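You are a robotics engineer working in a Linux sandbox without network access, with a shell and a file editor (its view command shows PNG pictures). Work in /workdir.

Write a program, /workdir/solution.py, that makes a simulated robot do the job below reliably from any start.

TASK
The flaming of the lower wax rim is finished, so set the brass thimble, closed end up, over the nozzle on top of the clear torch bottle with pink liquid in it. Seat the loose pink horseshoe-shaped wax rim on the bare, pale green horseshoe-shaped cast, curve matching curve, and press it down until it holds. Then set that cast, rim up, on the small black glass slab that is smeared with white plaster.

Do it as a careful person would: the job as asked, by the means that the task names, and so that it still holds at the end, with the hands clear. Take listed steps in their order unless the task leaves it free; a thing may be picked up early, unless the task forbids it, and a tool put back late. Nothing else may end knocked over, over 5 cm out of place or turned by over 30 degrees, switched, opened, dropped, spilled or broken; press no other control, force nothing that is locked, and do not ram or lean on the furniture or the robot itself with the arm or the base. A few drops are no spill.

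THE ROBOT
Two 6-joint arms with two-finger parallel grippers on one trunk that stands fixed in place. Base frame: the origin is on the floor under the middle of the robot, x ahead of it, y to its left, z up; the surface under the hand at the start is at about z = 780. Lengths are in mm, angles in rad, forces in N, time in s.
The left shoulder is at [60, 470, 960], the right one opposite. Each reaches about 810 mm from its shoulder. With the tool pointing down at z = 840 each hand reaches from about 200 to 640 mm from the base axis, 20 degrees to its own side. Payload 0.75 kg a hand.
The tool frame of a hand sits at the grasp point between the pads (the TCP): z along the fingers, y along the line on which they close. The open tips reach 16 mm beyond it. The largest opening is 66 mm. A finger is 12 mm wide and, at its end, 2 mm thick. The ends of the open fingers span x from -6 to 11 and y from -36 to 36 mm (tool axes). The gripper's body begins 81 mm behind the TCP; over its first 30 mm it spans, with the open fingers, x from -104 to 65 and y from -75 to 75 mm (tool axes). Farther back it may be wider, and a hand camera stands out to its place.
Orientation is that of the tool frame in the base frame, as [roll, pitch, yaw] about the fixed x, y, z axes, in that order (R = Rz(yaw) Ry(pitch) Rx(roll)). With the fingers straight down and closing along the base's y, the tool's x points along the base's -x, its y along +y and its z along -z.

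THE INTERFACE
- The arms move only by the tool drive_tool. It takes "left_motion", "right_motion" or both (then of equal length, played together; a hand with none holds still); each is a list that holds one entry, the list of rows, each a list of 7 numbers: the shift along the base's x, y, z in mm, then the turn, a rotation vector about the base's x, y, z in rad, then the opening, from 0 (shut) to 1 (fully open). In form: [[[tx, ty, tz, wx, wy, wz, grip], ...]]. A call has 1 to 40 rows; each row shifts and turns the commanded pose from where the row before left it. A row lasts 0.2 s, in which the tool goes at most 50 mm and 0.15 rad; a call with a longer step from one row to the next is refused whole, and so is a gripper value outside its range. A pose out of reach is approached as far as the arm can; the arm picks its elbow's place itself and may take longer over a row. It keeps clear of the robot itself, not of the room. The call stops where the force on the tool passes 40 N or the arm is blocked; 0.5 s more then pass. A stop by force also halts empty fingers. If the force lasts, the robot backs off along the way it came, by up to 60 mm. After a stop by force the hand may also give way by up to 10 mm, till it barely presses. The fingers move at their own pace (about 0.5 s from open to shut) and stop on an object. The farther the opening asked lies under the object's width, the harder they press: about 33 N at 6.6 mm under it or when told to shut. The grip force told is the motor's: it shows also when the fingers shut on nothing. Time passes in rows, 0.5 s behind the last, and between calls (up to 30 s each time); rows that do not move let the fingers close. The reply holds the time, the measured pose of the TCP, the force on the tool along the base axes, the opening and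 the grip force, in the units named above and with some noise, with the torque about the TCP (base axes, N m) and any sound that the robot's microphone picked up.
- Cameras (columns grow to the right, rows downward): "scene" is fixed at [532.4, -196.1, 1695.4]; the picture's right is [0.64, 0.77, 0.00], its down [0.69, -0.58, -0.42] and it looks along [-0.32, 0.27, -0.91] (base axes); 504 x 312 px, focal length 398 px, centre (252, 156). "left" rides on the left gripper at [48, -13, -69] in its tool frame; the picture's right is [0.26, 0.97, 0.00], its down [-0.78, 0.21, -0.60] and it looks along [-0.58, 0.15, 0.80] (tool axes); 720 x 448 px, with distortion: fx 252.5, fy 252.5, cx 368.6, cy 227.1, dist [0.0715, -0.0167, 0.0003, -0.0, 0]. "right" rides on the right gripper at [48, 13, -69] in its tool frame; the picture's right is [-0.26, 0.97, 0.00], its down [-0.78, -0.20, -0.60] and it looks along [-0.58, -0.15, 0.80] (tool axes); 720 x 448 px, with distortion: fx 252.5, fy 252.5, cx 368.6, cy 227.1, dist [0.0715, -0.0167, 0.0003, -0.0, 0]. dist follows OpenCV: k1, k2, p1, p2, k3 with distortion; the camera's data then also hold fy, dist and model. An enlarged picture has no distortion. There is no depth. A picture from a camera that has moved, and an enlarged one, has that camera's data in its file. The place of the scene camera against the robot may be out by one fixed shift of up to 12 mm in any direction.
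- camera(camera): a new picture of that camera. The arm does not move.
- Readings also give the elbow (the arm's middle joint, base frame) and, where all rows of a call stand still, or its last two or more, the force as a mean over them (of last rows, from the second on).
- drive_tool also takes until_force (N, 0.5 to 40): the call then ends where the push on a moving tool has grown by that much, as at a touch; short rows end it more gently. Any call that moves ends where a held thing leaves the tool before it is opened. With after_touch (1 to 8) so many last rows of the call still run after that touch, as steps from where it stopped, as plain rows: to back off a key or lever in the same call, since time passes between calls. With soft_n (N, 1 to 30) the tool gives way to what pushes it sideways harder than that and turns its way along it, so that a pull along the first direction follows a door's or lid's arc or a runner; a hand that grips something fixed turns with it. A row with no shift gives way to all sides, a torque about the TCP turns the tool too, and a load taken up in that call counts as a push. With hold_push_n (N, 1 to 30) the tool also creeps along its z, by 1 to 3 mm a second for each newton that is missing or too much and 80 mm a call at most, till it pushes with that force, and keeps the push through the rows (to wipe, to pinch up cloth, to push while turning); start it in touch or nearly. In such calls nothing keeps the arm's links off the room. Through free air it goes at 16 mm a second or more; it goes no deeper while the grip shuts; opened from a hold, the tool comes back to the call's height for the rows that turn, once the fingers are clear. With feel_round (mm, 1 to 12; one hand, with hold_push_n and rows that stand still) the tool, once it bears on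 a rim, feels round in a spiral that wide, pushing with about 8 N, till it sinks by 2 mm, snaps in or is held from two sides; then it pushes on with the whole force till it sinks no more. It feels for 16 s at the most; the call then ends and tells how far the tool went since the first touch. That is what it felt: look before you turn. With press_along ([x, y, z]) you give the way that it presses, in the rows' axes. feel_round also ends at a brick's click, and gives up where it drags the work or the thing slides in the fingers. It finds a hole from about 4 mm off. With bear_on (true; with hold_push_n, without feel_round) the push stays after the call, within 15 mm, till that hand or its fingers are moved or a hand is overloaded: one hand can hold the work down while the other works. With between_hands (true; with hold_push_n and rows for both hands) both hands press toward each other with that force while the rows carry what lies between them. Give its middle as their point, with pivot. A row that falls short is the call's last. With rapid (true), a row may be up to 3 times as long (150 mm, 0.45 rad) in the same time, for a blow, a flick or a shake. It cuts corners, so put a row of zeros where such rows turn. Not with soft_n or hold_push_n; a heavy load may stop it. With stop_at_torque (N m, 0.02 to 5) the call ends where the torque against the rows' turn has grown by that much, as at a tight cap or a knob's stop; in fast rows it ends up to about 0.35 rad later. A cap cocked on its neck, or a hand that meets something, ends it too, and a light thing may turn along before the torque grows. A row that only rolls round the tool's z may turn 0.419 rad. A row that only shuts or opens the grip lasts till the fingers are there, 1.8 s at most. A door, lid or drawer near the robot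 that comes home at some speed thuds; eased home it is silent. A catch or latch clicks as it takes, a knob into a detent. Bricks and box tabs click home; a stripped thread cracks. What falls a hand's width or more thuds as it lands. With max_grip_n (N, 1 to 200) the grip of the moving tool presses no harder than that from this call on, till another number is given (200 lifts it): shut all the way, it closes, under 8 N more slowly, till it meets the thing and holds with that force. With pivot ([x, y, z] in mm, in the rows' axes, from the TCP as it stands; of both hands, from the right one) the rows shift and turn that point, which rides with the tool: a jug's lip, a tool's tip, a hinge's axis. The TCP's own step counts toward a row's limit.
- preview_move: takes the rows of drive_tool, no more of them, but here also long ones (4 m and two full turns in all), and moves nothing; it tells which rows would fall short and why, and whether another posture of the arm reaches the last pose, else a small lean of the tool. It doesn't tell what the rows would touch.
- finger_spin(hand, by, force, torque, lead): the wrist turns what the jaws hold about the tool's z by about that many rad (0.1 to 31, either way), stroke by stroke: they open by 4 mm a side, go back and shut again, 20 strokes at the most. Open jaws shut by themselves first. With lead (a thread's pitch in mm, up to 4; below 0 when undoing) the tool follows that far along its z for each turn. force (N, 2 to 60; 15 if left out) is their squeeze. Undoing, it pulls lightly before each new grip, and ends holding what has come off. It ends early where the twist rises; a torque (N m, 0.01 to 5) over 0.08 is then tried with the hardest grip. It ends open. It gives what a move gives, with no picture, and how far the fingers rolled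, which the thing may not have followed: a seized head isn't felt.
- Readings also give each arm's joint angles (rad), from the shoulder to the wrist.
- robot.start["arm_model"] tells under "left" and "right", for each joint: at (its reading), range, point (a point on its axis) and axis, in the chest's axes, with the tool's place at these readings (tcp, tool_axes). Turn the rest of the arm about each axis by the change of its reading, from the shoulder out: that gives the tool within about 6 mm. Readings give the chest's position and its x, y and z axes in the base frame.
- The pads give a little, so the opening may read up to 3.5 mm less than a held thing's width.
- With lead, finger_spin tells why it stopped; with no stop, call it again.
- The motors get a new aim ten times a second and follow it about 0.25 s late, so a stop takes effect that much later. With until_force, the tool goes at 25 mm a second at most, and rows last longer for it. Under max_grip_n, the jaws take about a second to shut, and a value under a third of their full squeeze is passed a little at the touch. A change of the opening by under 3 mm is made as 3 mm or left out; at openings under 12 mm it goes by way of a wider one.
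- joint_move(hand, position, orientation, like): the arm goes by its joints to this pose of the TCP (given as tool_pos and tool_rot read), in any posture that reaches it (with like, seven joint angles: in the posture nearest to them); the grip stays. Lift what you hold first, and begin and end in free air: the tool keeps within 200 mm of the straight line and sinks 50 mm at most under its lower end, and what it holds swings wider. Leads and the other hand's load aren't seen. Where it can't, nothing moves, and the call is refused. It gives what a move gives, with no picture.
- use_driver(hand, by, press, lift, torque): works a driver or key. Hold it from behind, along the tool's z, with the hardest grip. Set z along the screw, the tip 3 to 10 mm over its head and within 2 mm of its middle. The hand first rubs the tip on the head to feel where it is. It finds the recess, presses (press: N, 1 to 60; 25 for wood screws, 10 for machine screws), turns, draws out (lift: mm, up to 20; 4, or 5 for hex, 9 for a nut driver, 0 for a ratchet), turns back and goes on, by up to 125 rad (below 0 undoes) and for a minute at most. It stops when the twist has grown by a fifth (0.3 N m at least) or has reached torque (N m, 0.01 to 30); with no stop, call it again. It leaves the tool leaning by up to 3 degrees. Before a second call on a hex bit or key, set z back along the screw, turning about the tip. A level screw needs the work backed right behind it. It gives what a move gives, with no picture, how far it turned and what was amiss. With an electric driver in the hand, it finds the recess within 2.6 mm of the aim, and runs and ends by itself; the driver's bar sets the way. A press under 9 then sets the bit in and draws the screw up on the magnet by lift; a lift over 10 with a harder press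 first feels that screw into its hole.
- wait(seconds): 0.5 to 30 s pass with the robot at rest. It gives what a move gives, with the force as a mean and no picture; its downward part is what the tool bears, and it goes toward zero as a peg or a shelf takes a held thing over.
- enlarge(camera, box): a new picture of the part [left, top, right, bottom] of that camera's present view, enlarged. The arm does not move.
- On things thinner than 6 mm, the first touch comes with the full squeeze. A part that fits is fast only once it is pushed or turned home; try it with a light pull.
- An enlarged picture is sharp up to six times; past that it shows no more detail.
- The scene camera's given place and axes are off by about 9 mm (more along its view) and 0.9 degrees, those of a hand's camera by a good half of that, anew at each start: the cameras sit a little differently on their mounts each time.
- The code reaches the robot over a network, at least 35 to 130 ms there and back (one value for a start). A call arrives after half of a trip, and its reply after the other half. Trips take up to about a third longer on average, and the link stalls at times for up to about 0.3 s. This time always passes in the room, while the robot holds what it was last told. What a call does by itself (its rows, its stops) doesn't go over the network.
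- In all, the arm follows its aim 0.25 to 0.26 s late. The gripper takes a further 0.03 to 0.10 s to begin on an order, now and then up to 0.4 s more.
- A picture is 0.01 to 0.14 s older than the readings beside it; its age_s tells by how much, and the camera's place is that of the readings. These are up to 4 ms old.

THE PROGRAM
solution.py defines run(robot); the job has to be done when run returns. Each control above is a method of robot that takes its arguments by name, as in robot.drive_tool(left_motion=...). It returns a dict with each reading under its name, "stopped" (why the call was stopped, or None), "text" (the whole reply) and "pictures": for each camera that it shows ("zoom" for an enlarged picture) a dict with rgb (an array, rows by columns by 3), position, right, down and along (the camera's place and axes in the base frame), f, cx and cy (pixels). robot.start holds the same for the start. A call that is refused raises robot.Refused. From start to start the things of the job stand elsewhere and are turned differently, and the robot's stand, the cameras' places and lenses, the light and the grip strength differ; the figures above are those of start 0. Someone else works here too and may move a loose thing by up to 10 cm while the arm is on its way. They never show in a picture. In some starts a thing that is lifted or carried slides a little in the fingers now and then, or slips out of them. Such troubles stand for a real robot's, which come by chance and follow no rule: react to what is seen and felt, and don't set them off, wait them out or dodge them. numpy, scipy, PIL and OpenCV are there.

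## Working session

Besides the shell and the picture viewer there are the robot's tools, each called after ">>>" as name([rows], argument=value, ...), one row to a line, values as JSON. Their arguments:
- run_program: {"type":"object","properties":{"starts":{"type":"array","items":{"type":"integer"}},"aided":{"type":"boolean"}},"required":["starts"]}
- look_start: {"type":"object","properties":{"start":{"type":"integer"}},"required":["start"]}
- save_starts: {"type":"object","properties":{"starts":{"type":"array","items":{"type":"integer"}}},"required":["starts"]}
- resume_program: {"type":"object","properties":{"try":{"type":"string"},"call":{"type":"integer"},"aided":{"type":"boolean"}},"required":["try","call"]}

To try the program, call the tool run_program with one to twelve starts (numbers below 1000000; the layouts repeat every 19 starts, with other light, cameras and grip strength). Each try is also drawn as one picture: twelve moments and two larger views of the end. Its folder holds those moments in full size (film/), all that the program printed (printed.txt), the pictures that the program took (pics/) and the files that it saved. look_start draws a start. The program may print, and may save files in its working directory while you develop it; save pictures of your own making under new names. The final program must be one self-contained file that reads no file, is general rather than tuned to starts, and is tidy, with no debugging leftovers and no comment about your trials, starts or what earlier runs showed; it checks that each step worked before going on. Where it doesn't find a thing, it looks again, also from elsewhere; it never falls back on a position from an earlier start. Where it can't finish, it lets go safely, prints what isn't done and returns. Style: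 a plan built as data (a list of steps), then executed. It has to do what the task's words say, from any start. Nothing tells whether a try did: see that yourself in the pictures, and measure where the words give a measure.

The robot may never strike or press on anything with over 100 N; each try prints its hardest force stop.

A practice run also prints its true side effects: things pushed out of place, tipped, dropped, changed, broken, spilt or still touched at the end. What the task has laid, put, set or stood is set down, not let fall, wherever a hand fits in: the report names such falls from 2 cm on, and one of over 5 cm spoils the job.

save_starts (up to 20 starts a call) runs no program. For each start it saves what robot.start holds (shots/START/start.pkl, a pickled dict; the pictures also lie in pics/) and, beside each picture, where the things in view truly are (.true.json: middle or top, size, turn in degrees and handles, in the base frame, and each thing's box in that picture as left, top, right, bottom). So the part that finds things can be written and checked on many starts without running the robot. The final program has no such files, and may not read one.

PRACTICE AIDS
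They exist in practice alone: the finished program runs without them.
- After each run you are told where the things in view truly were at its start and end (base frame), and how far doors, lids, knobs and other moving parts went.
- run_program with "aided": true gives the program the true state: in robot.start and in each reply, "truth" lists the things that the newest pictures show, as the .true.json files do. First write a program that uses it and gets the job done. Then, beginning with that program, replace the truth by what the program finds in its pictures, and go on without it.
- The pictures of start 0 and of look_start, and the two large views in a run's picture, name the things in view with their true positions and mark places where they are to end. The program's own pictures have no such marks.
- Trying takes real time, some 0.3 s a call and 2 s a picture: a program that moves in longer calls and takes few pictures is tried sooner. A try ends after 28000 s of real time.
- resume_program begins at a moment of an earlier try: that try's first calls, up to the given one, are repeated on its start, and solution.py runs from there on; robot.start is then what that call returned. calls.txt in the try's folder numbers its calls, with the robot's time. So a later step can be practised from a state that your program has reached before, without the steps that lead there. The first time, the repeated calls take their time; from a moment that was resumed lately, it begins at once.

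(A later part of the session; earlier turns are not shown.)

```bash
cd /workdir; cat src/e_models.py src/f_survey.py src/g_hand.py
```

```text
# ------------------------------------------------------------------ what the things look like

def lathe(profile, sides=32):
    """Rings of a turned shape from its (radius, height) pairs."""
    angles = np.linspace(0, 2 * math.pi, sides, endpoint=False)
    return np.array([np.column_stack([r * np.cos(angles), r * np.sin(angles), np.full(sides, z)]) for r, z in profile])


def horseshoe(curve, stations, section, widths=1.0, heights=1.0):
    """Rings of a section (outward, up) swept along an arch that opens toward y."""
    s, section = np.asarray(stations), np.asarray(section, float)
    x1, x3, y0, y2, y4 = curve
    middle = np.column_stack([x1 * s + x3 * s ** 3, y0 + y2 * s ** 2 + y4 * s ** 4, 0 * s])
    outward = unit(np.column_stack([2 * y2 * s + 4 * y4 * s ** 3, -x1 - 3 * x3 * s ** 2, 0 * s]))
    return middle[:, None] + outward[:, None] * (widths * section[:, 0])[..., None] + UP * (heights * section[:, 1])[..., None]


def stroke(x0, y0, x1, y1, radius):
    """Rings of a smear on the slab."""
    return lathe([(radius, 5.0)] * 2, 8) + np.array([[(x0, y0, 0)], [(x1, y1, 0)]])


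def fingers(width):
    """The two fingers at an opening, pointing down, the camera toward -x."""
    tip = np.array([(1.7, -0.2, -16.4), (-8.6, -0.1, -16.4), (-8.0, 1.4, -16.4), (4.5, 1.6, -16.4)])
    higher = np.array([(12.0, 2.5, 14.0), (-17.0, 3.7, 14.0), (-14.4, 13.5, 14.0), (19.7, 15.2, 14.0)])
    finger = tip + np.linspace(0, 2, 7)[:, None, None] * (higher - tip) + [0, width / 2, 0]
    return Model([Part(Solid(finger, finger * [1, -1, 1]), black)], -10.0, 0.4, None)


def brass(red, green, blue):
    return 0.9 * (red + green) - 1.8 * blue - 4.0 * np.maximum(red - green - 0.24, 0)


def cream(red, green, blue):
    return 1.5 * (red + green) - 2.6 * blue


def pink(red, green, blue):
    return 1.9 * red - 1.5 * green


def mint(red, green, blue):
    return 3.0 * green - 2.2 * red


def blush(red, green, blue):
    return 3.0 * red - 1.6 * green


def white(red, green, blue):
    return 1.5 * np.minimum(red, blue)


def black(red, green, blue):
    return 0.2 - 0.5 * (red + green)


# A part's tone is about 1 on it and 0 on the bench. Parts are listed from the top down.
# The level is the height at which a thing is matched, the slack how far its outline may be off the model,
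# and the turn step the angle between the headings tried (none for a round thing).
Part = namedtuple("Part", "solid tone")
Model = namedtuple("Model", "parts level slack turn_step")

THIMBLE = Model([Part(Solid(lathe([(14.45, 0), (14.45, 33.2), (13.7, 34)])), brass)], 22.0, 0.3, None)

TORCH = Model([Part(Solid(lathe([(8.2, 132), (7.9, 135.4), (4.3, 137), (4.3, 148), (3.2, 151), (2.2, 152.7)])), black),
               Part(Solid(lathe([(16.7, 116), (16.05, 130), (15, 131.8)])), cream),
               Part(Solid(lathe([(24, 0), (26.7, 4.4), (27.1, 35), (27.2, 65), (27, 89), (23.3, 104), (15, 112)])), blush)],
              115.0, 0.4, None)

RIM_CURVE = (31.31, -7.61, -17.05, 49.56, -7.08)
RIM_STATIONS = np.linspace(-1, 1, 21)
RIM_WAX = [(9.55, 1.2), (5.0, 14.2), (5.2, 18.4), (3.8, 20.6), (-3.8, 20.9), (-6.0, 19.2), (-6.85, 14.3), (-6.2, 5.0)]
RIM_SADDLE = [(9.55, 1.0), (6.05, 5.4), (3.0, 6.9), (-2.5, 6.95), (-6.9, 5.85), (-10.2, 0.0)]
RIM = Model([Part(Solid(horseshoe(RIM_CURVE, 0.94 * RIM_STATIONS, RIM_WAX),
                        horseshoe(RIM_CURVE, RIM_STATIONS, RIM_SADDLE, 1.0, 1 + 0.48 * RIM_STATIONS[:, None] ** 2)), pink)],
            12.0, 0.3, 12)

CAST_CURVE = (29.01, -5.16, -20.19, 34.97, 9.06)
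CAST_BASE = np.array([(8.3, -0.3), (11.1, 4.5), (12.9, 9.0), (11.9, 11.2), (5.15, 14.8),
                      (-5.2, 14.7), (-11.2, 12.0), (-12.5, 9.0), (-10.9, 4.0), (-8.4, 0.0)])
CAST_RIDGE = [(6.1, 15.0), (6.5, 16.8), (1.8, 20.7), (-1.9, 21.0), (-5.0, 18.8), (-6.0, 15.0)]
CAST_WIDTHS = np.where(CAST_BASE[:, :1] > 0,
                       [52, 94, 101, 101, 107, 97, 98, 94, 98, 94, 103, 108, 110, 99, 97, 96, 103, 106, 100, 98, 98, 102, 98, 85, 45],
                       [54, 88, 94, 99, 96, 98, 100, 105, 109, 106, 100, 101, 100, 100, 100, 105, 108, 103, 103, 93, 93, 95, 100, 89, 52]).T / 100
CAST = Model([Part(Solid(horseshoe(CAST_CURVE, np.r_[-1.1, -1.03, RIM_STATIONS, 1.03, 1.1], CAST_BASE, CAST_WIDTHS,
                                   np.r_[0.71, np.ones(23), 0.71][:, None]),
                         horseshoe(CAST_CURVE, 0.95 * RIM_STATIONS, CAST_RIDGE)), mint)], 11.0, 0.35, 12)

SLAB_SIZE = np.array([125.0, 95.0, 5.0])
LUMP_RING = np.array([(-23, -8, 0), (-19, 8, 0), (-7, 14, 0), (12, 13, 0), (24, 1, 0), (10, -12, 0), (-6, -14, 0), (-20, -11, 0)])
LUMP = np.array([LUMP_RING + (34, 25, 5), LUMP_RING + (34, 25, 8), 0.7 * LUMP_RING + (34, 25, 14)])
SMEARS = [(-48, -44, -41, -46, 2.3), (-47, -4, -34, -12, 3), (-46, 1, -33, 3.5, 2.3), (-52.5, 22.5, -48, 24, 2.8),
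          (-44, 26, -44, 34.5, 2.2), (-42, 30, -35.5, 30, 2.7), (-32, 16.5, -26, 10.5, 2.8), (-20.5, 42, -16, 43, 4.3),
          (-1, 13, 6, 15, 3.7), (4, -33.5, 1, -29, 2.2), (3, -11, 16, -9, 3.3), (19.5, -19, 28, 2, 4),
          (14.5, -44.5, 22, -45, 3.5), (33, -42, 38, -41, 2.8), (47, -29, 42, -21, 2.7), (42, -21, 44, -15, 2.5),
          (51, -8, 55, -7, 3.2)]
SLAB = Model([Part(Solid(LUMP), white), Part(Solid(*[stroke(*smear) for smear in SMEARS]), white)], 6.0, 1.0, 5)

BENCH = Model([], 0.0, 0.0, None)


def joined(top, seat, bottom):
    """The model of one thing sitting fast on another, in the frame of the lower one."""
    parts = [Part(Solid(*[apply(seat, tube) for tube in part.solid.tubes]), part.tone) for part in top.parts]
    return bottom._replace(parts=parts + bottom.parts, level=bottom.level + seat[2, 3] / 2)


def all_points(model):
    return np.vstack([part.solid.points for part in model.parts])


def bulk(model):
    """Points about 7 mm apart all over a model."""
    rings = [part.solid.points[piece].reshape(2, -1, 3) for part in model.parts for piece in part.solid.pieces]
    points = np.vstack([np.zeros((0, 3))] + [np.linspace(low, high, 6).reshape(-1, 3) for low, high in rings])
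    return points[np.unique(np.round(points / 7), axis=0, return_index=True)[1]]


# ------------------------------------------------------------------ finding a model in a picture

def likeness(picture, part):
    return np.clip(part.tone(*picture.colours), -0.3, 1.2)


def patches(picture, hidden, model, plane, allowed, count):
    """The places on a plane where the model's colour stands out most, in the camera's frame."""
    chart = Chart(plane, 480.0, 3.0)
    points = chart.points()
    pixels = picture.project(points)
    seen = sample(1 - hidden, pixels, cv2.BORDER_CONSTANT) * (points[..., 2] > 20)
    colour = sample(likeness(picture, max(model.parts, key=lambda part: np.ptp(part.solid.points[:, 2]))), pixels)
    near, far = (cv2.GaussianBlur(colour * seen, (0, 0), size) / (cv2.GaussianBlur(seen.astype(np.float32), (0, 0), size) + 0.1)
                 for size in (4.0, 14.0))
    strength = (near - far) * allowed(points)
    peaks = (strength == cv2.dilate(strength, np.ones((17, 17), np.uint8))) & (strength > 0.08)
    return points[peaks][np.argsort(-strength[peaks])[:count]]


def match(picture, hidden, model, trials, reach):
    """Slides trial poses over the picture; gives the best contrast between inside and surround, and its pose."""
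    plane = trials[0] @ frame(UP * model.level)
    radius = np.abs(Chart(plane, 0, 1.0).project(np.vstack([apply(trial, all_points(model)) for trial in trials]))).max()
    step = min(radius, 90.0) / 40
    near = Chart(plane, min(radius, 90.0) + 8, step)
    wide = Chart(plane, near.half * step + reach, step)
    pixels = picture.project(wide.points())
    seen = sample(1 - hidden, pixels, cv2.BORDER_CONSTANT).astype(np.float32)
    colours = [sample(likeness(picture, part), pixels) * seen for part in model.parts]

    def mean(colour, region):
        region = (region / max(region.sum(), 1)).astype(np.float32)
        share = cv2.matchTemplate(seen, region, cv2.TM_CCORR)
        return cv2.matchTemplate(colour, region, cv2.TM_CCORR) / np.maximum(share, 0.02), np.clip(share / 0.5, 0, 1)

    best = (-1.0, trials[0])
    for trial in trials:
        covered, contrast = near.blank(), 0.0
        for part, colour in zip(model.parts, colours):
            above = covered.copy()
            part.solid.cover(near, trial, covered)
            inside = covered - above
            surround = cv2.dilate(inside, np.ones((9, 9), np.uint8)) * (1 - covered)
            (own, share), (other, around) = mean(colour, inside), mean(colour, surround)
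            contrast = contrast + (own - other) * np.minimum(share, around) / len(model.parts)
        _, score, _, place = cv2.minMaxLoc(contrast)
        if score > best[0]:
            shift = np.r_[np.array(place) - (wide.half - near.half), 0] * step
            best = (score, frame(plane[:3, :3] @ shift) @ trial)
    return best


# A pose in the camera's frame, the weighted equations (root @ step = pull) that the edges give for a step
# from it, the share of the visible outline that lies on edges, and the length of that outline.
Fit = namedtuple("Fit", "pose root pull agreement length")


def trace(picture, hidden, model, pose, guess, spread, reaches=(5.0, 3.5, 2.0, 1.2, 1.2)):
    """Draws the model's outline onto the picture's edges, held toward a guess with the given covariance."""
    tones = [part.tone(*picture.colours) for part in model.parts]
    firmness, step = np.linalg.inv(spread), np.zeros(6)
    for reach in reaches:
        pose = pose @ small(step)
        covered, rows = hidden.copy(), [np.zeros((0, 11))]
        for part, tone in zip(model.parts, tones):
            points, normals, lengths = part.solid.outline(picture, pose, covered)
            if len(points):
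                seen = apply(pose, points)
                scale = seen[:, 2] / picture.focal[0]
                span = int(np.clip(max(reach, 3 * model.slack) / np.median(scale), 3, 40))
                offsets, falls = find_edges(tone, picture.project(seen), normals, span)
                push = np.column_stack([normals, -(normals * seen[:, :2]).sum(1) / seen[:, 2]]) @ pose[:3, :3]
                rows.append(np.column_stack([push, np.cross(points, push), np.ones(len(points)), offsets * scale,
                                             np.maximum(model.slack, 0.5 * scale), lengths, falls > 0.12]))
        rows = np.vstack(rows)
        slopes, (misses, slack, lengths, sharp) = rows[:, :7], rows[:, 7:].T
        weights = sharp * lengths / 12 / slack ** 2 / (1 + (misses / np.maximum(1.3 * slack, 0.3 * reach)) ** 2)
        normal, right = slopes.T @ (slopes * weights[:, None]), slopes.T @ (weights * misses)
        # Blur makes an outline a little wider or narrower all round; that amount is solved for and dropped.
        swell = normal[:6, 6] / (normal[6, 6] + (np.mean(slack) if len(rows) else 1.0) ** -2)
        normal, right = normal[:6, :6] - np.outer(swell, normal[6, :6]), right[:6] - swell * right[6]
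        step = np.linalg.solve(normal + firmness, right + firmness @ difference(inverse(pose) @ guess))
    root = np.linalg.cholesky(normal + 1e-6 * np.eye(6)).T
    agreement = (sharp * lengths * (np.abs(misses) < 2.5 * slack)).sum() / max(lengths.sum(), 1.0)
    return Fit(pose, root, np.linalg.solve(root.T, right), agreement, lengths.sum())


# ------------------------------------------------------------------ where things and hands truly are

class Unknown:
    """A pose known only roughly: a first guess, and how far off that may be along and about the given axes."""

    def __init__(self, guess, spread, axes=np.eye(4)):
        self.guess = self.pose = guess
        self.spread = twists(axes) * spread

    def miss(self):
        return difference(inverse(self.guess) @ self.pose)

    def nudge(self, step):
        self.pose = self.pose @ small(step)

    def after(self, pose):
        pose = pose @ self.pose
        return pose, {self: twists(pose)}


class JointErrors:
    """How far an arm's joints stand from their readings."""

    spread = np.diag([0.015, 0.011, 0.016, 0.04, 0.033, 0.045])

    def __init__(self):
        self.angles = np.zeros(6)

    def miss(self):
        return self.angles

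    def nudge(self, step):
        self.angles = self.angles + step


class Posture(namedtuple("Posture", "kinematics errors joints")):
    """An arm at given joint readings."""

    def after(self, _):
        joints = self.joints + self.errors.angles
        return self.kinematics.forward(joints), {self.errors: self.kinematics.twists(joints)}


def follow_chain(chain):
    """The pose at the end of a chain of postures and unknowns, and how each unknown moves it."""
    pose, effects = np.eye(4), {}
    for link in chain:
        pose, effect = link.after(pose)
        effects.update(effect)
    return pose, effects


def relation(camera, thing):
    """The pose of one chain's end as seen from another's, and how each unknown changes it."""
    (eye, moves_eye), (pose, moves_thing) = follow_chain(camera), follow_chain(thing)
    into = twists(inverse(pose))
    effects = {unknown: into @ (moves_thing.get(unknown, 0) - moves_eye.get(unknown, 0)) for unknown in {**moves_eye, **moves_thing}}
    return inverse(eye) @ pose, effects


class Survey:
    """Finds the unknowns that agree best with all the outlines fitted so far."""

    def __init__(self):
        self.sightings, self.slots, self.covariance = [], {}, np.zeros((0, 0))

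    def indices(self, unknowns):
        return np.array([self.slots[unknown] + k for unknown in unknowns for k in range(6)], int)

    def expect(self, camera, thing):
        """The pose in which a camera should see a thing, and its covariance."""
        pose, effects = relation(camera, thing)
        known = [unknown for unknown in effects if unknown in self.slots]
        slopes, at = np.hstack([np.zeros((6, 0))] + [effects[unknown] for unknown in known]), self.indices(known)
        fresh = [effect @ unknown.spread for unknown, effect in effects.items() if unknown not in self.slots]
        return pose, slopes @ self.covariance[np.ix_(at, at)] @ slopes.T + sum(part @ part.T for part in fresh) + 1e-8 * np.eye(6)

    def surprise(self, camera, thing, fit):
        """How many standard deviations a fit lies from what was expected."""
        pose, spread = self.expect(camera, thing)
        miss = fit.pull - fit.root @ difference(inverse(fit.pose) @ pose)
        return math.sqrt(miss @ np.linalg.solve(np.eye(6) + fit.root @ spread @ fit.root.T, miss))

    def add(self, camera, thing, fit):
        self.sightings.append((camera, thing, fit))
        for unknown in relation(camera, thing)[1]:
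            self.slots.setdefault(unknown, 6 * len(self.slots))
        for _ in range(4):
            if self.improve() < 0.3:
                break

    def improve(self):
        """One least-squares step, in which sightings that disagree count for less; gives its size."""
        normal = block_diag(*[np.linalg.inv(unknown.spread @ unknown.spread.T) for unknown in self.slots])
        right = -normal @ np.concatenate([unknown.miss() for unknown in self.slots])
        for number, (camera, thing, fit) in enumerate(self.sightings, 1):
            pose, effects = relation(camera, thing)
            slopes, at = fit.root @ np.hstack(list(effects.values())), self.indices(effects)
            miss = fit.pull - fit.root @ difference(inverse(fit.pose) @ pose)
            weight = 1.0 if number == len(self.sightings) else 1 / (1 + miss @ miss / 36)
            normal[np.ix_(at, at)] += weight * slopes.T @ slopes
            right[at] += weight * slopes.T @ miss
        self.covariance = np.linalg.inv(normal)
        step = self.covariance @ right
        for unknown, slot in self.slots.items():
            unknown.nudge(step[slot:slot + 6])
        return np.abs(step.reshape(-1, 6) * [1, 1, 1, 50, 50, 50]).max()


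# ------------------------------------------------------------------ driving a hand

# How far a pose may be off: mm along, then rad about, its axes.
STANCE = (0.5, 0.5, 0.4, 0.003, 0.003, 0.002)
MOUNT = (2.8, 3.3, 6.2, 0.006, 0.006, 0.007)
SCENE_MOUNT = (6.0, 6.0, 11.0, 0.011, 0.011, 0.013)
FINGER_FIT = (0.3, 0.3, 0.3, 0.004, 0.004, 0.004)
RESTING = (100.0, 100.0, 0.3, 0.004, 0.004, 1.0)
FALLEN = (100.0, 100.0, 5.0, 0.12, 0.12, 1.0)
GRIPPED = (3.0, 0.8, 3.0, 0.03, 0.15, 0.05)
SET_DOWN = (4.0, 4.0, 3.0, 0.08, 0.08, 0.1)
JOINED = (0.7, 0.7, 0.7, 0.015, 0.015, 0.02)


class Trouble(Exception):
    """Something went otherwise than planned."""


class Hand:
    """One arm: where it truly is, and how to drive it through the dead band that friction gives each joint."""

    DEAD_BAND = np.array([0.003, 0.017, 0.0085, 0.002, 0.0045, 0.0035])
    SAG = np.array([0.003, -0.004, 0.0, -0.004, -0.016, 0.002])
    STIFFNESS = np.array([150.0, 170.0, 170.0, 50.0, 50.0, 50.0]) * 1000
    MAX_SHIFT, MAX_TURN, MAX_ROWS = 45.0, 0.14, 40

    def __init__(self, robot, side):
        self.robot, self.side, self.sign = robot, side, 1 if side == "left" else -1
        self.kinematics = Kinematics(robot.start["arm_model"][side], np.array(robot.start["chest position"]))
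        self.read(robot.start)
        self.aim, self.bias, self.sense = self.told.copy(), np.zeros(6), np.zeros(6)
        if tilt_of(self.told @ DOWNWARD) < 0.03:
            self.aim[:3, :3], self.bias = pointing(yaw_of(self.told @ DOWNWARD)), -self.SAG
        self.band, self.snapped = self.DEAD_BAND.copy(), False
        self.grip, self.opening, self.load_width = 1.0, FULL_OPENING, 0.0
        self.errors, self.stance, self.stance_joints = JointErrors(), Unknown(np.eye(4), STANCE), self.joints

    def read(self, reply):
        self.reply = reply
        rotation = Rotation.from_euler("xyz", reply[self.side + "_tool_rot"]).as_matrix()
        self.told = frame(reply[self.side + "_tool_pos"], rotation)
        self.width, self.squeeze = reply[self.side + "_grip_width"], reply[self.side + "_finger_force"]
        coarse = np.array(reply[self.side + "_joint angles"])[Kinematics.JOINTS]
        fine = self.kinematics.solve(self.told)
        self.joints = fine if fine is not None and np.abs(fine - coarse).max() < 0.006 else coarse

    def chain(self):
        return [Posture(self.kinematics, self.errors, self.joints), self.stance]

    @property
    def pose(self):
        return follow_chain(self.chain())[0]

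    def pose_at(self, joints):
        return self.kinematics.forward(joints + self.errors.angles) @ self.stance.pose

    def joints_for(self, pose):
        joints = self.kinematics.solve(pose @ inverse(self.stance.pose))
        return None if joints is None else joints - self.errors.angles

    def new_stance(self):
        """Allows for a small error of its own in each posture from which a picture is taken."""
        if np.abs(self.joints - self.stance_joints).max() > 0.001:
            self.stance, self.stance_joints = Unknown(np.eye(4), STANCE), self.joints

    def send(self, commands, **options):
        """Plays commanded joint angles, one set to a row; tells whether the arm went through them all."""
        rows, last = [], self.aim
        for aim in map(self.kinematics.forward, commands):
            shift, spin = aim[:3, 3] - last[:3, 3], turn_vector(aim[:3, :3] @ last[:3, :3].T)
            count = int(max(np.linalg.norm(shift) / self.MAX_SHIFT, np.linalg.norm(spin) / self.MAX_TURN)) + 1
            rows += [[float(v) for v in np.r_[shift / count, spin / count, self.grip]]] * count
            last = aim
        for first in range(0, len(rows), self.MAX_ROWS):
            self.read(self.robot.drive_tool(**{self.side + "_motion": [rows[first:first + self.MAX_ROWS]]}, **options))
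            self.snapped |= any(line.startswith("heard") and "snap" in line for line in self.reply["text"].splitlines())
            if self.reply["stopped"] or "out of reach" in self.reply["text"]:
                LOG("STOP", self.reply["stopped"], self.told[:3, 3])
                self.aim, self.bias, self.sense = self.told, np.zeros(6), np.zeros(6)
                return False
        self.aim = last
        return True

    def follow(self, path, touching=False):
        """Takes the joints through a path, and learns from where they end unless the hand may touch something."""
        start, commands = self.joints, []
        for last, joints in zip([start] + path, path):
            self.sense = np.where(np.abs(joints - last) > 0.0008, np.sign(joints - last), self.sense)
            commands.append(joints - self.bias + self.sense * self.band)
        if not self.send(commands):
            raise Trouble(self.reply["stopped"] or f"the {self.side} arm fell short")
        miss = self.joints - path[-1]
        LOG("follow", self.side, len(path), (self.joints - start) * 1000, miss * 1000, (self.told - self.kinematics.forward(path[-1]))[:3, 3])
        if not touching:
            far = np.abs(self.joints - start).max() > 0.25
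            self.bias = self.bias + (1.0 if far else 0.45) * miss
            self.band = np.maximum(self.band - (0.0 if far else 0.06) * self.sense * miss, 0)

    def line(self, goal, stride):
        """Joint angles along the straight way to a pose."""
        start = self.pose
        shift, spin = goal[:3, 3] - start[:3, 3], turn_vector(goal[:3, :3] @ start[:3, :3].T)
        count = int(max(np.linalg.norm(shift) / stride, np.linalg.norm(spin) / 0.1)) + 1
        path = [self.joints_for(frame(start[:3, 3] + shift * share, turn(spin * share) @ start[:3, :3]))
                for share in np.arange(1, count + 1) / count]
        if any(joints is None for joints in path):
            raise Trouble(f"the {self.side} arm cannot reach that far")
        return path

    def glide(self, goal, stride=10.0, touching=False):
        self.follow(self.line(goal, stride), touching)

    def swing(self, start, goal, stride=30.0):
        """Joint angles between two postures, easing in and out."""
        length = np.linalg.norm(self.kinematics.forward(goal)[:3, 3] - self.kinematics.forward(start)[:3, 3])
        count = int(1.4 * max(length / stride, np.abs(goal - start).max() / 0.13)) + 2
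        return [start + (goal - start) * (1 - math.cos(math.pi * k / count)) / 2 for k in range(1, count + 1)]

    def lower(self, goal):
        """Comes down to a pose and aims a little past it, so that what the hand holds comes to rest."""
        self.glide(goal, 4.0, touching=True)
        LOG("touch", 0, (self.pose - goal)[:3, 3], self.reply[self.side + "_wrist_force"])
        self.send([self.line(raised(goal, -2.8), math.inf)[-1] - self.bias + self.sense * self.band] * 2)
        LOG("touch", 3, (self.pose - goal)[:3, 3], self.reply[self.side + "_wrist_force"])

    def press(self, point, forces):
        """Bears straight down on a point with ever more of the forces until there is a snap, then eases off."""
        leverage = self.kinematics.twists(self.joints).T @ np.r_[-UP, np.cross(point, -UP)] / self.STIFFNESS
        rest, last, self.sense, before = self.joints - self.bias, 0.0, np.zeros(6), self.pose

        def ramp(start, end):
            return self.send([rest + force * leverage + self.band * np.tanh(2 * force * leverage / self.band)
                              for force in np.r_[np.linspace(start, end, 5)[1:], end]])

        for force in forces:
            if not ramp(last, force):
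                return
            last = force
            LOG("press", force, (self.pose - before)[:3, 3], self.reply[self.side + "_wrist_force"], self.width, self.squeeze)
            if self.snapped:
                break
        ramp(last, 0.0)

    def move_fingers(self, grip, force, done):
        """Moves the fingers while the arm rests."""
        self.grip, self.sense, rest = grip, np.zeros(6), self.joints - self.bias
        for _ in range(6):
            self.send([rest] * 4, max_grip_n=force)
            if done():
                break

    def open(self, opening=None):
        """Opens the fingers so far, or as far as they were before they shut."""
        self.opening = opening or self.opening
        if abs(self.width - self.opening) > 3 or self.grip == 0:
            self.move_fingers(self.opening / FULL_OPENING, 200, lambda: abs(self.width - self.opening) < 3)

    def shut(self, width, force):
        """Shuts the fingers with a force on something of about that width."""
        self.load_width = width
        self.move_fingers(0.0, force, lambda: self.squeeze > 0.6 * force or self.width < width - 8)

    def holding(self):
        return self.squeeze > 3 and abs(self.width - self.load_width) < 8
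```

```bash
cd /workdir; cat src/h_bench.py src/i_room.py
```

```text
# ------------------------------------------------------------------ keeping track of the bench

class Thing:
    """Something with a model, which lies on the bench or rides on a hand or on another thing."""

    def __init__(self, name, model):
        self.name, self.model, self.bulk = name, model, bulk(model)
        self.bearer, self.place, self.play = None, None, RESTING

    def base(self):
        return self.bearer.chain() if self.bearer else []

    def chain(self):
        return self.base() + [self.place]

    @property
    def pose(self):
        return follow_chain(self.chain())[0]

    def rides_on(self, other):
        return self.bearer is other or isinstance(self.bearer, Thing) and self.bearer.rides_on(other)

    def fresh_place(self, relative):
        """A place on its bearer that is as yet unconfirmed; in a hand, it is the fingers that limit the play."""
        return Unknown(relative, self.play, inverse(relative) if isinstance(self.bearer, Hand) else np.eye(4))

    def assume(self, pose, bearer=None, play=RESTING):
        """Takes it to be at a pose from now on, give or take the play."""
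        self.bearer, self.play = bearer, play
        self.place = self.fresh_place(inverse(follow_chain(self.base())[0]) @ pose)


class Camera:
    """One of the robot's cameras, fixed in the room or riding on a hand."""

    def __init__(self, robot, name, hand=None):
        self.robot, self.name, self.hand = robot, name, hand
        data = robot.start["pictures"][name]
        self.lens, told = Picture(data), told_place(data)
        self.mount = Unknown(inverse(hand.told) @ told, MOUNT) if hand else Unknown(told, SCENE_MOUNT)
        self.fingers = Unknown(DOWNWARD, FINGER_FIT)
        bench = Chart(inverse(told) @ frame((380, 0, TABLE)), 400, 8).points()[:, 35:66].reshape(-1, 3)
        pixels = self.lens.project(bench)
        pixels = pixels[self.lens.shows(pixels, self.blocked(self.lens, 8.0))]
        self.grey = np.exp([np.median(sample(colour, pixels[None])) for colour in self.lens.colours])

    def chain(self):
        return (self.hand.chain() if self.hand else []) + [self.mount]

    def blocked(self, picture, margin):
        """Mask of the pixels that the fingers hide, with a margin in mm."""
        mask = picture.blank()
        if self.hand:
            fingers(self.hand.width).parts[0].solid.cover(picture, inverse(self.mount.pose) @ self.fingers.pose, mask)
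        return grown(mask, margin * picture.focal[0] / 100)

    def shot(self, data):
        if self.hand:
            self.hand.new_stance()
        return Shot(self, self.chain(), Picture(data, self.grey))

    def wide(self):
        return self.shot(self.robot.camera(camera=self.name)["pictures"][self.name])

    def close_up(self, things, margin):
        """An enlarged picture of some things with a margin in mm; a wide one if they are out of view."""
        points = np.vstack([apply(relation(self.chain(), thing.chain())[0], thing.bulk) for thing in things])
        pixels, margin = self.lens.project(points), margin * self.lens.focal[0] / max(np.median(points[:, 2]), 50.0)
        low, high = np.maximum(pixels.min(0) - margin, 0), np.minimum(pixels.max(0) + margin, self.lens.size)
        if (high - low).min() < 16:
            return self.wide()
        return self.shot(self.robot.enlarge(camera=self.name, box=[int(v) for v in (*low, *high)])["pictures"]["zoom"])


Shot = namedtuple("Shot", "camera chain picture")
Find = namedtuple("Find", "merit contrast place fit")


def grown(mask, pixels):
    return cv2.dilate(mask, np.ones((2 * int(pixels) + 3,) * 2, np.uint8))


def on_bench(points, margin):
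    return np.abs(points[..., 0] - 410) < 230 - margin


def distance(pose, thing):
    """How far the middle of a thing is from the camera in whose frame its pose is given."""
    return np.linalg.norm(apply(pose, UP * thing.model.level))


class Bench:
    """Finds the things in pictures and keeps their places up to date."""

    FAIR, GOOD, SURE = 0.45, 0.68, 0.85

    def __init__(self, things):
        self.things, self.survey = things, Survey()

    def calibrate(self, shot):
        """Finds how a hand's camera sits from the fingers in its picture."""
        camera, model = shot.camera, fingers(shot.camera.hand.width)
        guess, spread = self.survey.expect([camera.mount], [camera.fingers])
        trials = [frame(UP * depth) @ guess for depth in (0, -3, 3, -6, 6, -9, 9, -12, 12, -16, 16)]
        _, pose = match(shot.picture, shot.picture.blank(), model, trials, 18.0)
        fit = trace(shot.picture, shot.picture.blank(), model, pose, guess, spread)
        LOG('fingers', camera.name, fit.agreement, fit.length, self.survey.surprise([camera.mount], [camera.fingers], fit))
        if fit.agreement > 0.5:
            self.survey.add([camera.mount], [camera.fingers], fit)
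        return fit.agreement > 0.5

    @staticmethod
    def hidden(camera, eye, picture, thing, poses):
        """Mask of what hides a thing: the fingers and what stands higher, or level with it and nearer.

        The poses of the things are in the frame of the camera, whose own pose is the eye.
        """
        mask = picture.blank()
        for other, pose in poses.items():
            higher = eye[2, :3] @ (pose - poses[thing])[:3, 3]
            if pose[2, 3] > 0 and (higher > 3 or higher > -3 and distance(pose, other) < distance(poses[thing], thing)):
                for part in other.model.parts:
                    part.solid.cover(picture, pose, mask)
        return grown(mask, picture.focal[0] / 150) | camera.blocked(picture, 1.2)

    def in_view(self, camera, tool, thing):
        """The length of a thing's outline that a hand's camera would see from a tool pose."""
        eyes = [pose @ camera.mount.pose for pose in (tool, camera.hand.pose)]
        poses = {other: inverse(eyes[other.rides_on(camera.hand)]) @ other.pose for other in self.things if other.place}
        mask = self.hidden(camera, eyes[0], camera.lens, thing, poses)
        return sum(part.solid.outline(camera.lens, poses[thing], mask)[2].sum() for part in thing.model.parts)

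    def examine(self, shot, thing, place, turns=(), reach=0.0):
        """Fits a thing at a place, or within reach of it in the best of some turns."""
        guess, spread = self.survey.expect(shot.chain, thing.base() + [place])
        if guess[2, 3] < 20 or inverse(guess)[2, 3] < thing.model.level + 10:
            return Find(0.0, 0.0, place, None)
        poses = {other: relation(shot.chain, other.chain())[0] for other in self.things if other.place}
        eye, contrast, pose = follow_chain(shot.chain)[0], 0.0, guess
        hidden = self.hidden(shot.camera, eye, shot.picture, thing, {**poses, thing: guess})
        if reach:
            contrast, pose = match(shot.picture, hidden, thing.model, [guess @ frame(rotation=turn(by)) for by in turns], reach)
        if reach and thing.bearer is None:
            found = eye @ pose
            place = thing.fresh_place(upright(*found[:2, 3], place.guess[2, 3], yaw_of(found)))
            guess, spread = self.survey.expect(shot.chain, [place])
        fit = trace(shot.picture, hidden, thing.model, pose, guess, spread)
        LOG('examine', shot, hidden, thing, fit, contrast)
        return Find(fit.agreement * min(fit.length / 45, 1.0), contrast, place, fit)

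    def spot(self, shot, thing, reach=15.0, may_have_moved=True):
        """Looks for a thing about where it was, and takes a good find into the survey."""
        place = thing.fresh_place(thing.place.pose)
        find = self.examine(shot, thing, place)
        if find.merit < self.SURE:
            axis = thing.place.pose[1, :3] if isinstance(thing.bearer, Hand) else UP * bool(thing.model.turn_step)
            turns = np.outer((0, -0.1, 0.1, -0.2, 0.2, -0.32, 0.32) if axis.any() else (0,), axis)
            find = max(find, self.examine(shot, thing, place, turns, reach), key=lambda each: each.merit)
        if find.merit < (self.FAIR if thing.place in self.survey.slots or thing.bearer else self.GOOD):
            LOG('reject', thing, shot, find)
            return False
        surprise = self.survey.surprise(shot.chain, thing.chain(), find.fit)
        if surprise > 5:
            if not may_have_moved or find.merit < self.GOOD:
                LOG('reject', thing, shot, find)
                return False
            thing.place = find.place
        self.survey.add(shot.chain, thing.chain(), find.fit)
        LOG('accept', thing, shot, find, surprise)
        return True

    def scan(self, shot, thing, hints):
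        """How well a picture shows a thing at the likeliest places on the bench, and at some hinted ones."""
        eye, model = follow_chain(shot.chain)[0], thing.model
        turns = [UP * math.radians(angle) for angle in range(0, 360, model.turn_step or 360)]
        plane = inverse(eye) @ frame((400, 0, TABLE + min(model.level, 40)))
        places = patches(shot.picture, shot.camera.blocked(shot.picture, 1.2), model, plane,
                         lambda points: on_bench(apply(eye, points), 0.0), 4)
        poses = [upright(x, y, TABLE) for x, y, _ in apply(eye, places)] + hints
        finds = [self.examine(shot, thing, thing.fresh_place(pose), turns, 55.0 if model is SLAB else 25.0) for pose in poses]
        return [find for find in finds if on_bench(find.place.pose[:3, 3], 25.0)]

    def forget(self, thing):
        """Gives up the place of a thing and of what rides on it."""
        for other in [other for other in self.things if other is thing or other.rides_on(thing)]:
            other.bearer, other.place, other.play = None, None, FALLEN if other.bearer else RESTING

    def search(self, shots, thing, hints):
        """Looks for a thing all over some pictures; a find counts once an enlarged picture bears it out."""
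        finds = [(min(find.contrast, 0.6) * find.merit ** 2, find, shot) for shot in shots for find in self.scan(shot, thing, hints)]
        for score, find, shot in sorted(finds, key=lambda entry: -entry[0])[:3]:
            thing.place = find.place
            LOG("candidate", thing.name, shot.camera.name, score, find.merit, find.place.pose[:2, 3])
            if score > 0.13 and self.spot(shot.camera.close_up([thing], 20.0), thing):
                for other in shots:
                    if other is not shot:
                        self.spot(other, thing, 45.0, may_have_moved=False)
                return True
        thing.place = None
        return False


# ------------------------------------------------------------------ keeping clear of things

class Room:
    """What one hand, with whatever it holds, has to keep clear of."""

    # Boxes in the tool frame: the gripper's body, wrist, drive and camera, and a finger from its inner face outward.
    GRIPPER = np.array([[(-28, -76, -110), (28, 76, -62)], [(-36, -36, -230), (36, 36, -110)],
                        [(-110, -30, -132), (-30, 30, -81)], [(28, -25, -90), (67, 25, -58)]], float)
    FINGER = np.array([[(-10, 0, 0), (13, 9, 16)], [(-21, 0, -20), (19, 18, 0)], [(-30, 0, -62), (28, 30, -20)]], float)
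    CORNERS = np.array([[(k >> axis) & 1 for axis in range(3)] for k in range(8)])
    STAND = np.array([(x, y, z, 8.0) for x, z in ((165, 852), (165, 810), (130, 852)) for y in range(-590, 591, 30)])
    FOREARM = 45.0

    def __init__(self, hand, width, things, other_hands=()):
        self.hand = hand
        finger = self.FINGER + [0, width / 2, 0]
        boxes, balls = [self.GRIPPER, finger, finger * [1, -1, 1]], [self.STAND, *map(self.balls_round, other_hands)]
        for thing in things:
            if thing.rides_on(hand):
                points = apply(inverse(hand.pose) @ thing.pose, thing.bulk)
                boxes.append([(points.min(0), points.max(0))])
            elif thing.place:
                balls.append(np.column_stack([apply(thing.pose, thing.bulk), np.full(len(thing.bulk), 2.0)]))
        boxes, self.balls = np.sort(np.vstack(boxes), axis=1), np.vstack(balls)
        self.low, self.high = boxes[:, 0], boxes[:, 1]
        self.corners = np.where(self.CORNERS[:, None], self.high, self.low)

    @staticmethod
    def forearm(hand, joints):
        link = hand.kinematics.chain(joints)[2]
        return apply(link, [hand.kinematics.elbow, hand.kinematics.wrist])

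    def balls_round(self, hand):
        along = [(0, 0, -20, 65), (-20, 0, -100, 100), (0, 0, -180, 55)]
        gripper = [(*apply(hand.pose, ball[:3]), ball[3]) for ball in along]
        return np.array(gripper + [(*point, 55) for point in np.linspace(*self.forearm(hand, hand.joints), 6)])

    def clearance(self, joints, at_work=False):
        """The least gap in a posture; at work, the fingers and their load may come down to the bench."""
        pose = self.hand.pose_at(joints)
        near = self.balls[np.linalg.norm(self.balls[:, :3] - apply(pose, UP * -90), axis=1) < self.balls[:, 3] + 210]
        points = apply(inverse(pose), near[:, :3])[:, None]
        gaps = np.linalg.norm(np.maximum(np.maximum(self.low - points, points - self.high), 0), axis=2) - near[:, 3:]
        elbow, wrist = self.forearm(self.hand, joints)
        share = np.clip((self.balls[:, :3] - elbow) @ (wrist - elbow) / self.hand.kinematics.links[1] ** 2, 0, 1)
        arm = np.linalg.norm(self.balls[:, :3] - elbow - np.outer(share, wrist - elbow), axis=1) - self.balls[:, 3]
        lowest = apply(pose, self.corners[:, :len(self.GRIPPER)] if at_work else self.corners)[..., 2].min()
        return min(gaps.min(initial=100.0), arm.min() - self.FOREARM, lowest - TABLE)

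    def strain(self, joints):
        """How awkward a posture is."""
        if joints is None or joints[2] < 0.55 or joints[4] < 0.22:
            return math.inf
        spare = np.minimum(joints - self.hand.kinematics.limits[:, 0], self.hand.kinematics.limits[:, 1] - joints)
        if spare.min() < 0.1:
            return math.inf
        return (6 * max(1.2 - joints[2], 0) ** 2 + 8 * max(0.65 - joints[4], 0) ** 2 + 0.4 * joints[3] ** 2
                + 0.03 * joints[5] ** 2 + 8 * (np.maximum(0.4 - spare, 0) ** 2).sum())

    def cost(self, pose, bound=math.inf, rise=0.0):
        """How awkward and how tight it is to work at a pose and at some height above it."""
        postures = [self.hand.joints_for(raised(pose, height)) for height in {0.0, rise}]
        strain = max(map(self.strain, postures))
        if strain >= bound:
            return math.inf
        gap = min(self.clearance(joints, at_work=True) for joints in postures)
        return strain + (max(35 - gap, 0) / 15) ** 2 if gap > 7 else math.inf

    def lifted(self, joints, height):
        """A posture that much higher: straight above if the arm reaches there, else swung up from the shoulder."""
        above = self.hand.joints_for(raised(self.hand.pose_at(joints), height))
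        return above if self.strain(above) < math.inf else joints - [0, height / 450, 0, 0, 0, 0]

    def route(self, goal):
        """The lowest way to a posture that keeps clear of everything."""
        hand, start = self.hand, self.hand.joints
        heights = [hand.pose_at(joints)[2, 3] for joints in (start, goal)]
        ends = [(hand.pose_at(joints)[:3, 3], self.clearance(joints)) for joints in (start, goal)]
        best = (-math.inf, None)
        for level in (0, *np.arange(min(heights) + 25, 1120, 25)):
            stops = [start] + [self.lifted(joints, level - height) for joints, height in zip((start, goal), heights) if level > height + 5] + [goal]
            spare = math.inf
            for joints in (joints for leg in zip(stops, stops[1:]) for joints in hand.swing(*leg, 20.0)):
                place = hand.pose_at(joints)[:3, 3]
                wanted = min(25.0, *(gap - 2 + 0.2 * np.linalg.norm((place - end)[:2]) for end, gap in ends))
                spare = min(spare, self.clearance(joints) - wanted)
                if spare < best[0]:
                    break
            if spare > best[0]:
                best = (spare, stops)
            if spare >= 0:
                break
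        LOG("route", hand.side, level, best[0], ends[0][1], ends[1][1])
        if best[0] < -12:
            raise Trouble(f"the {hand.side} hand has no free way")
        return [joints for leg in zip(best[1], best[1][1:]) for joints in hand.swing(*leg)]
```

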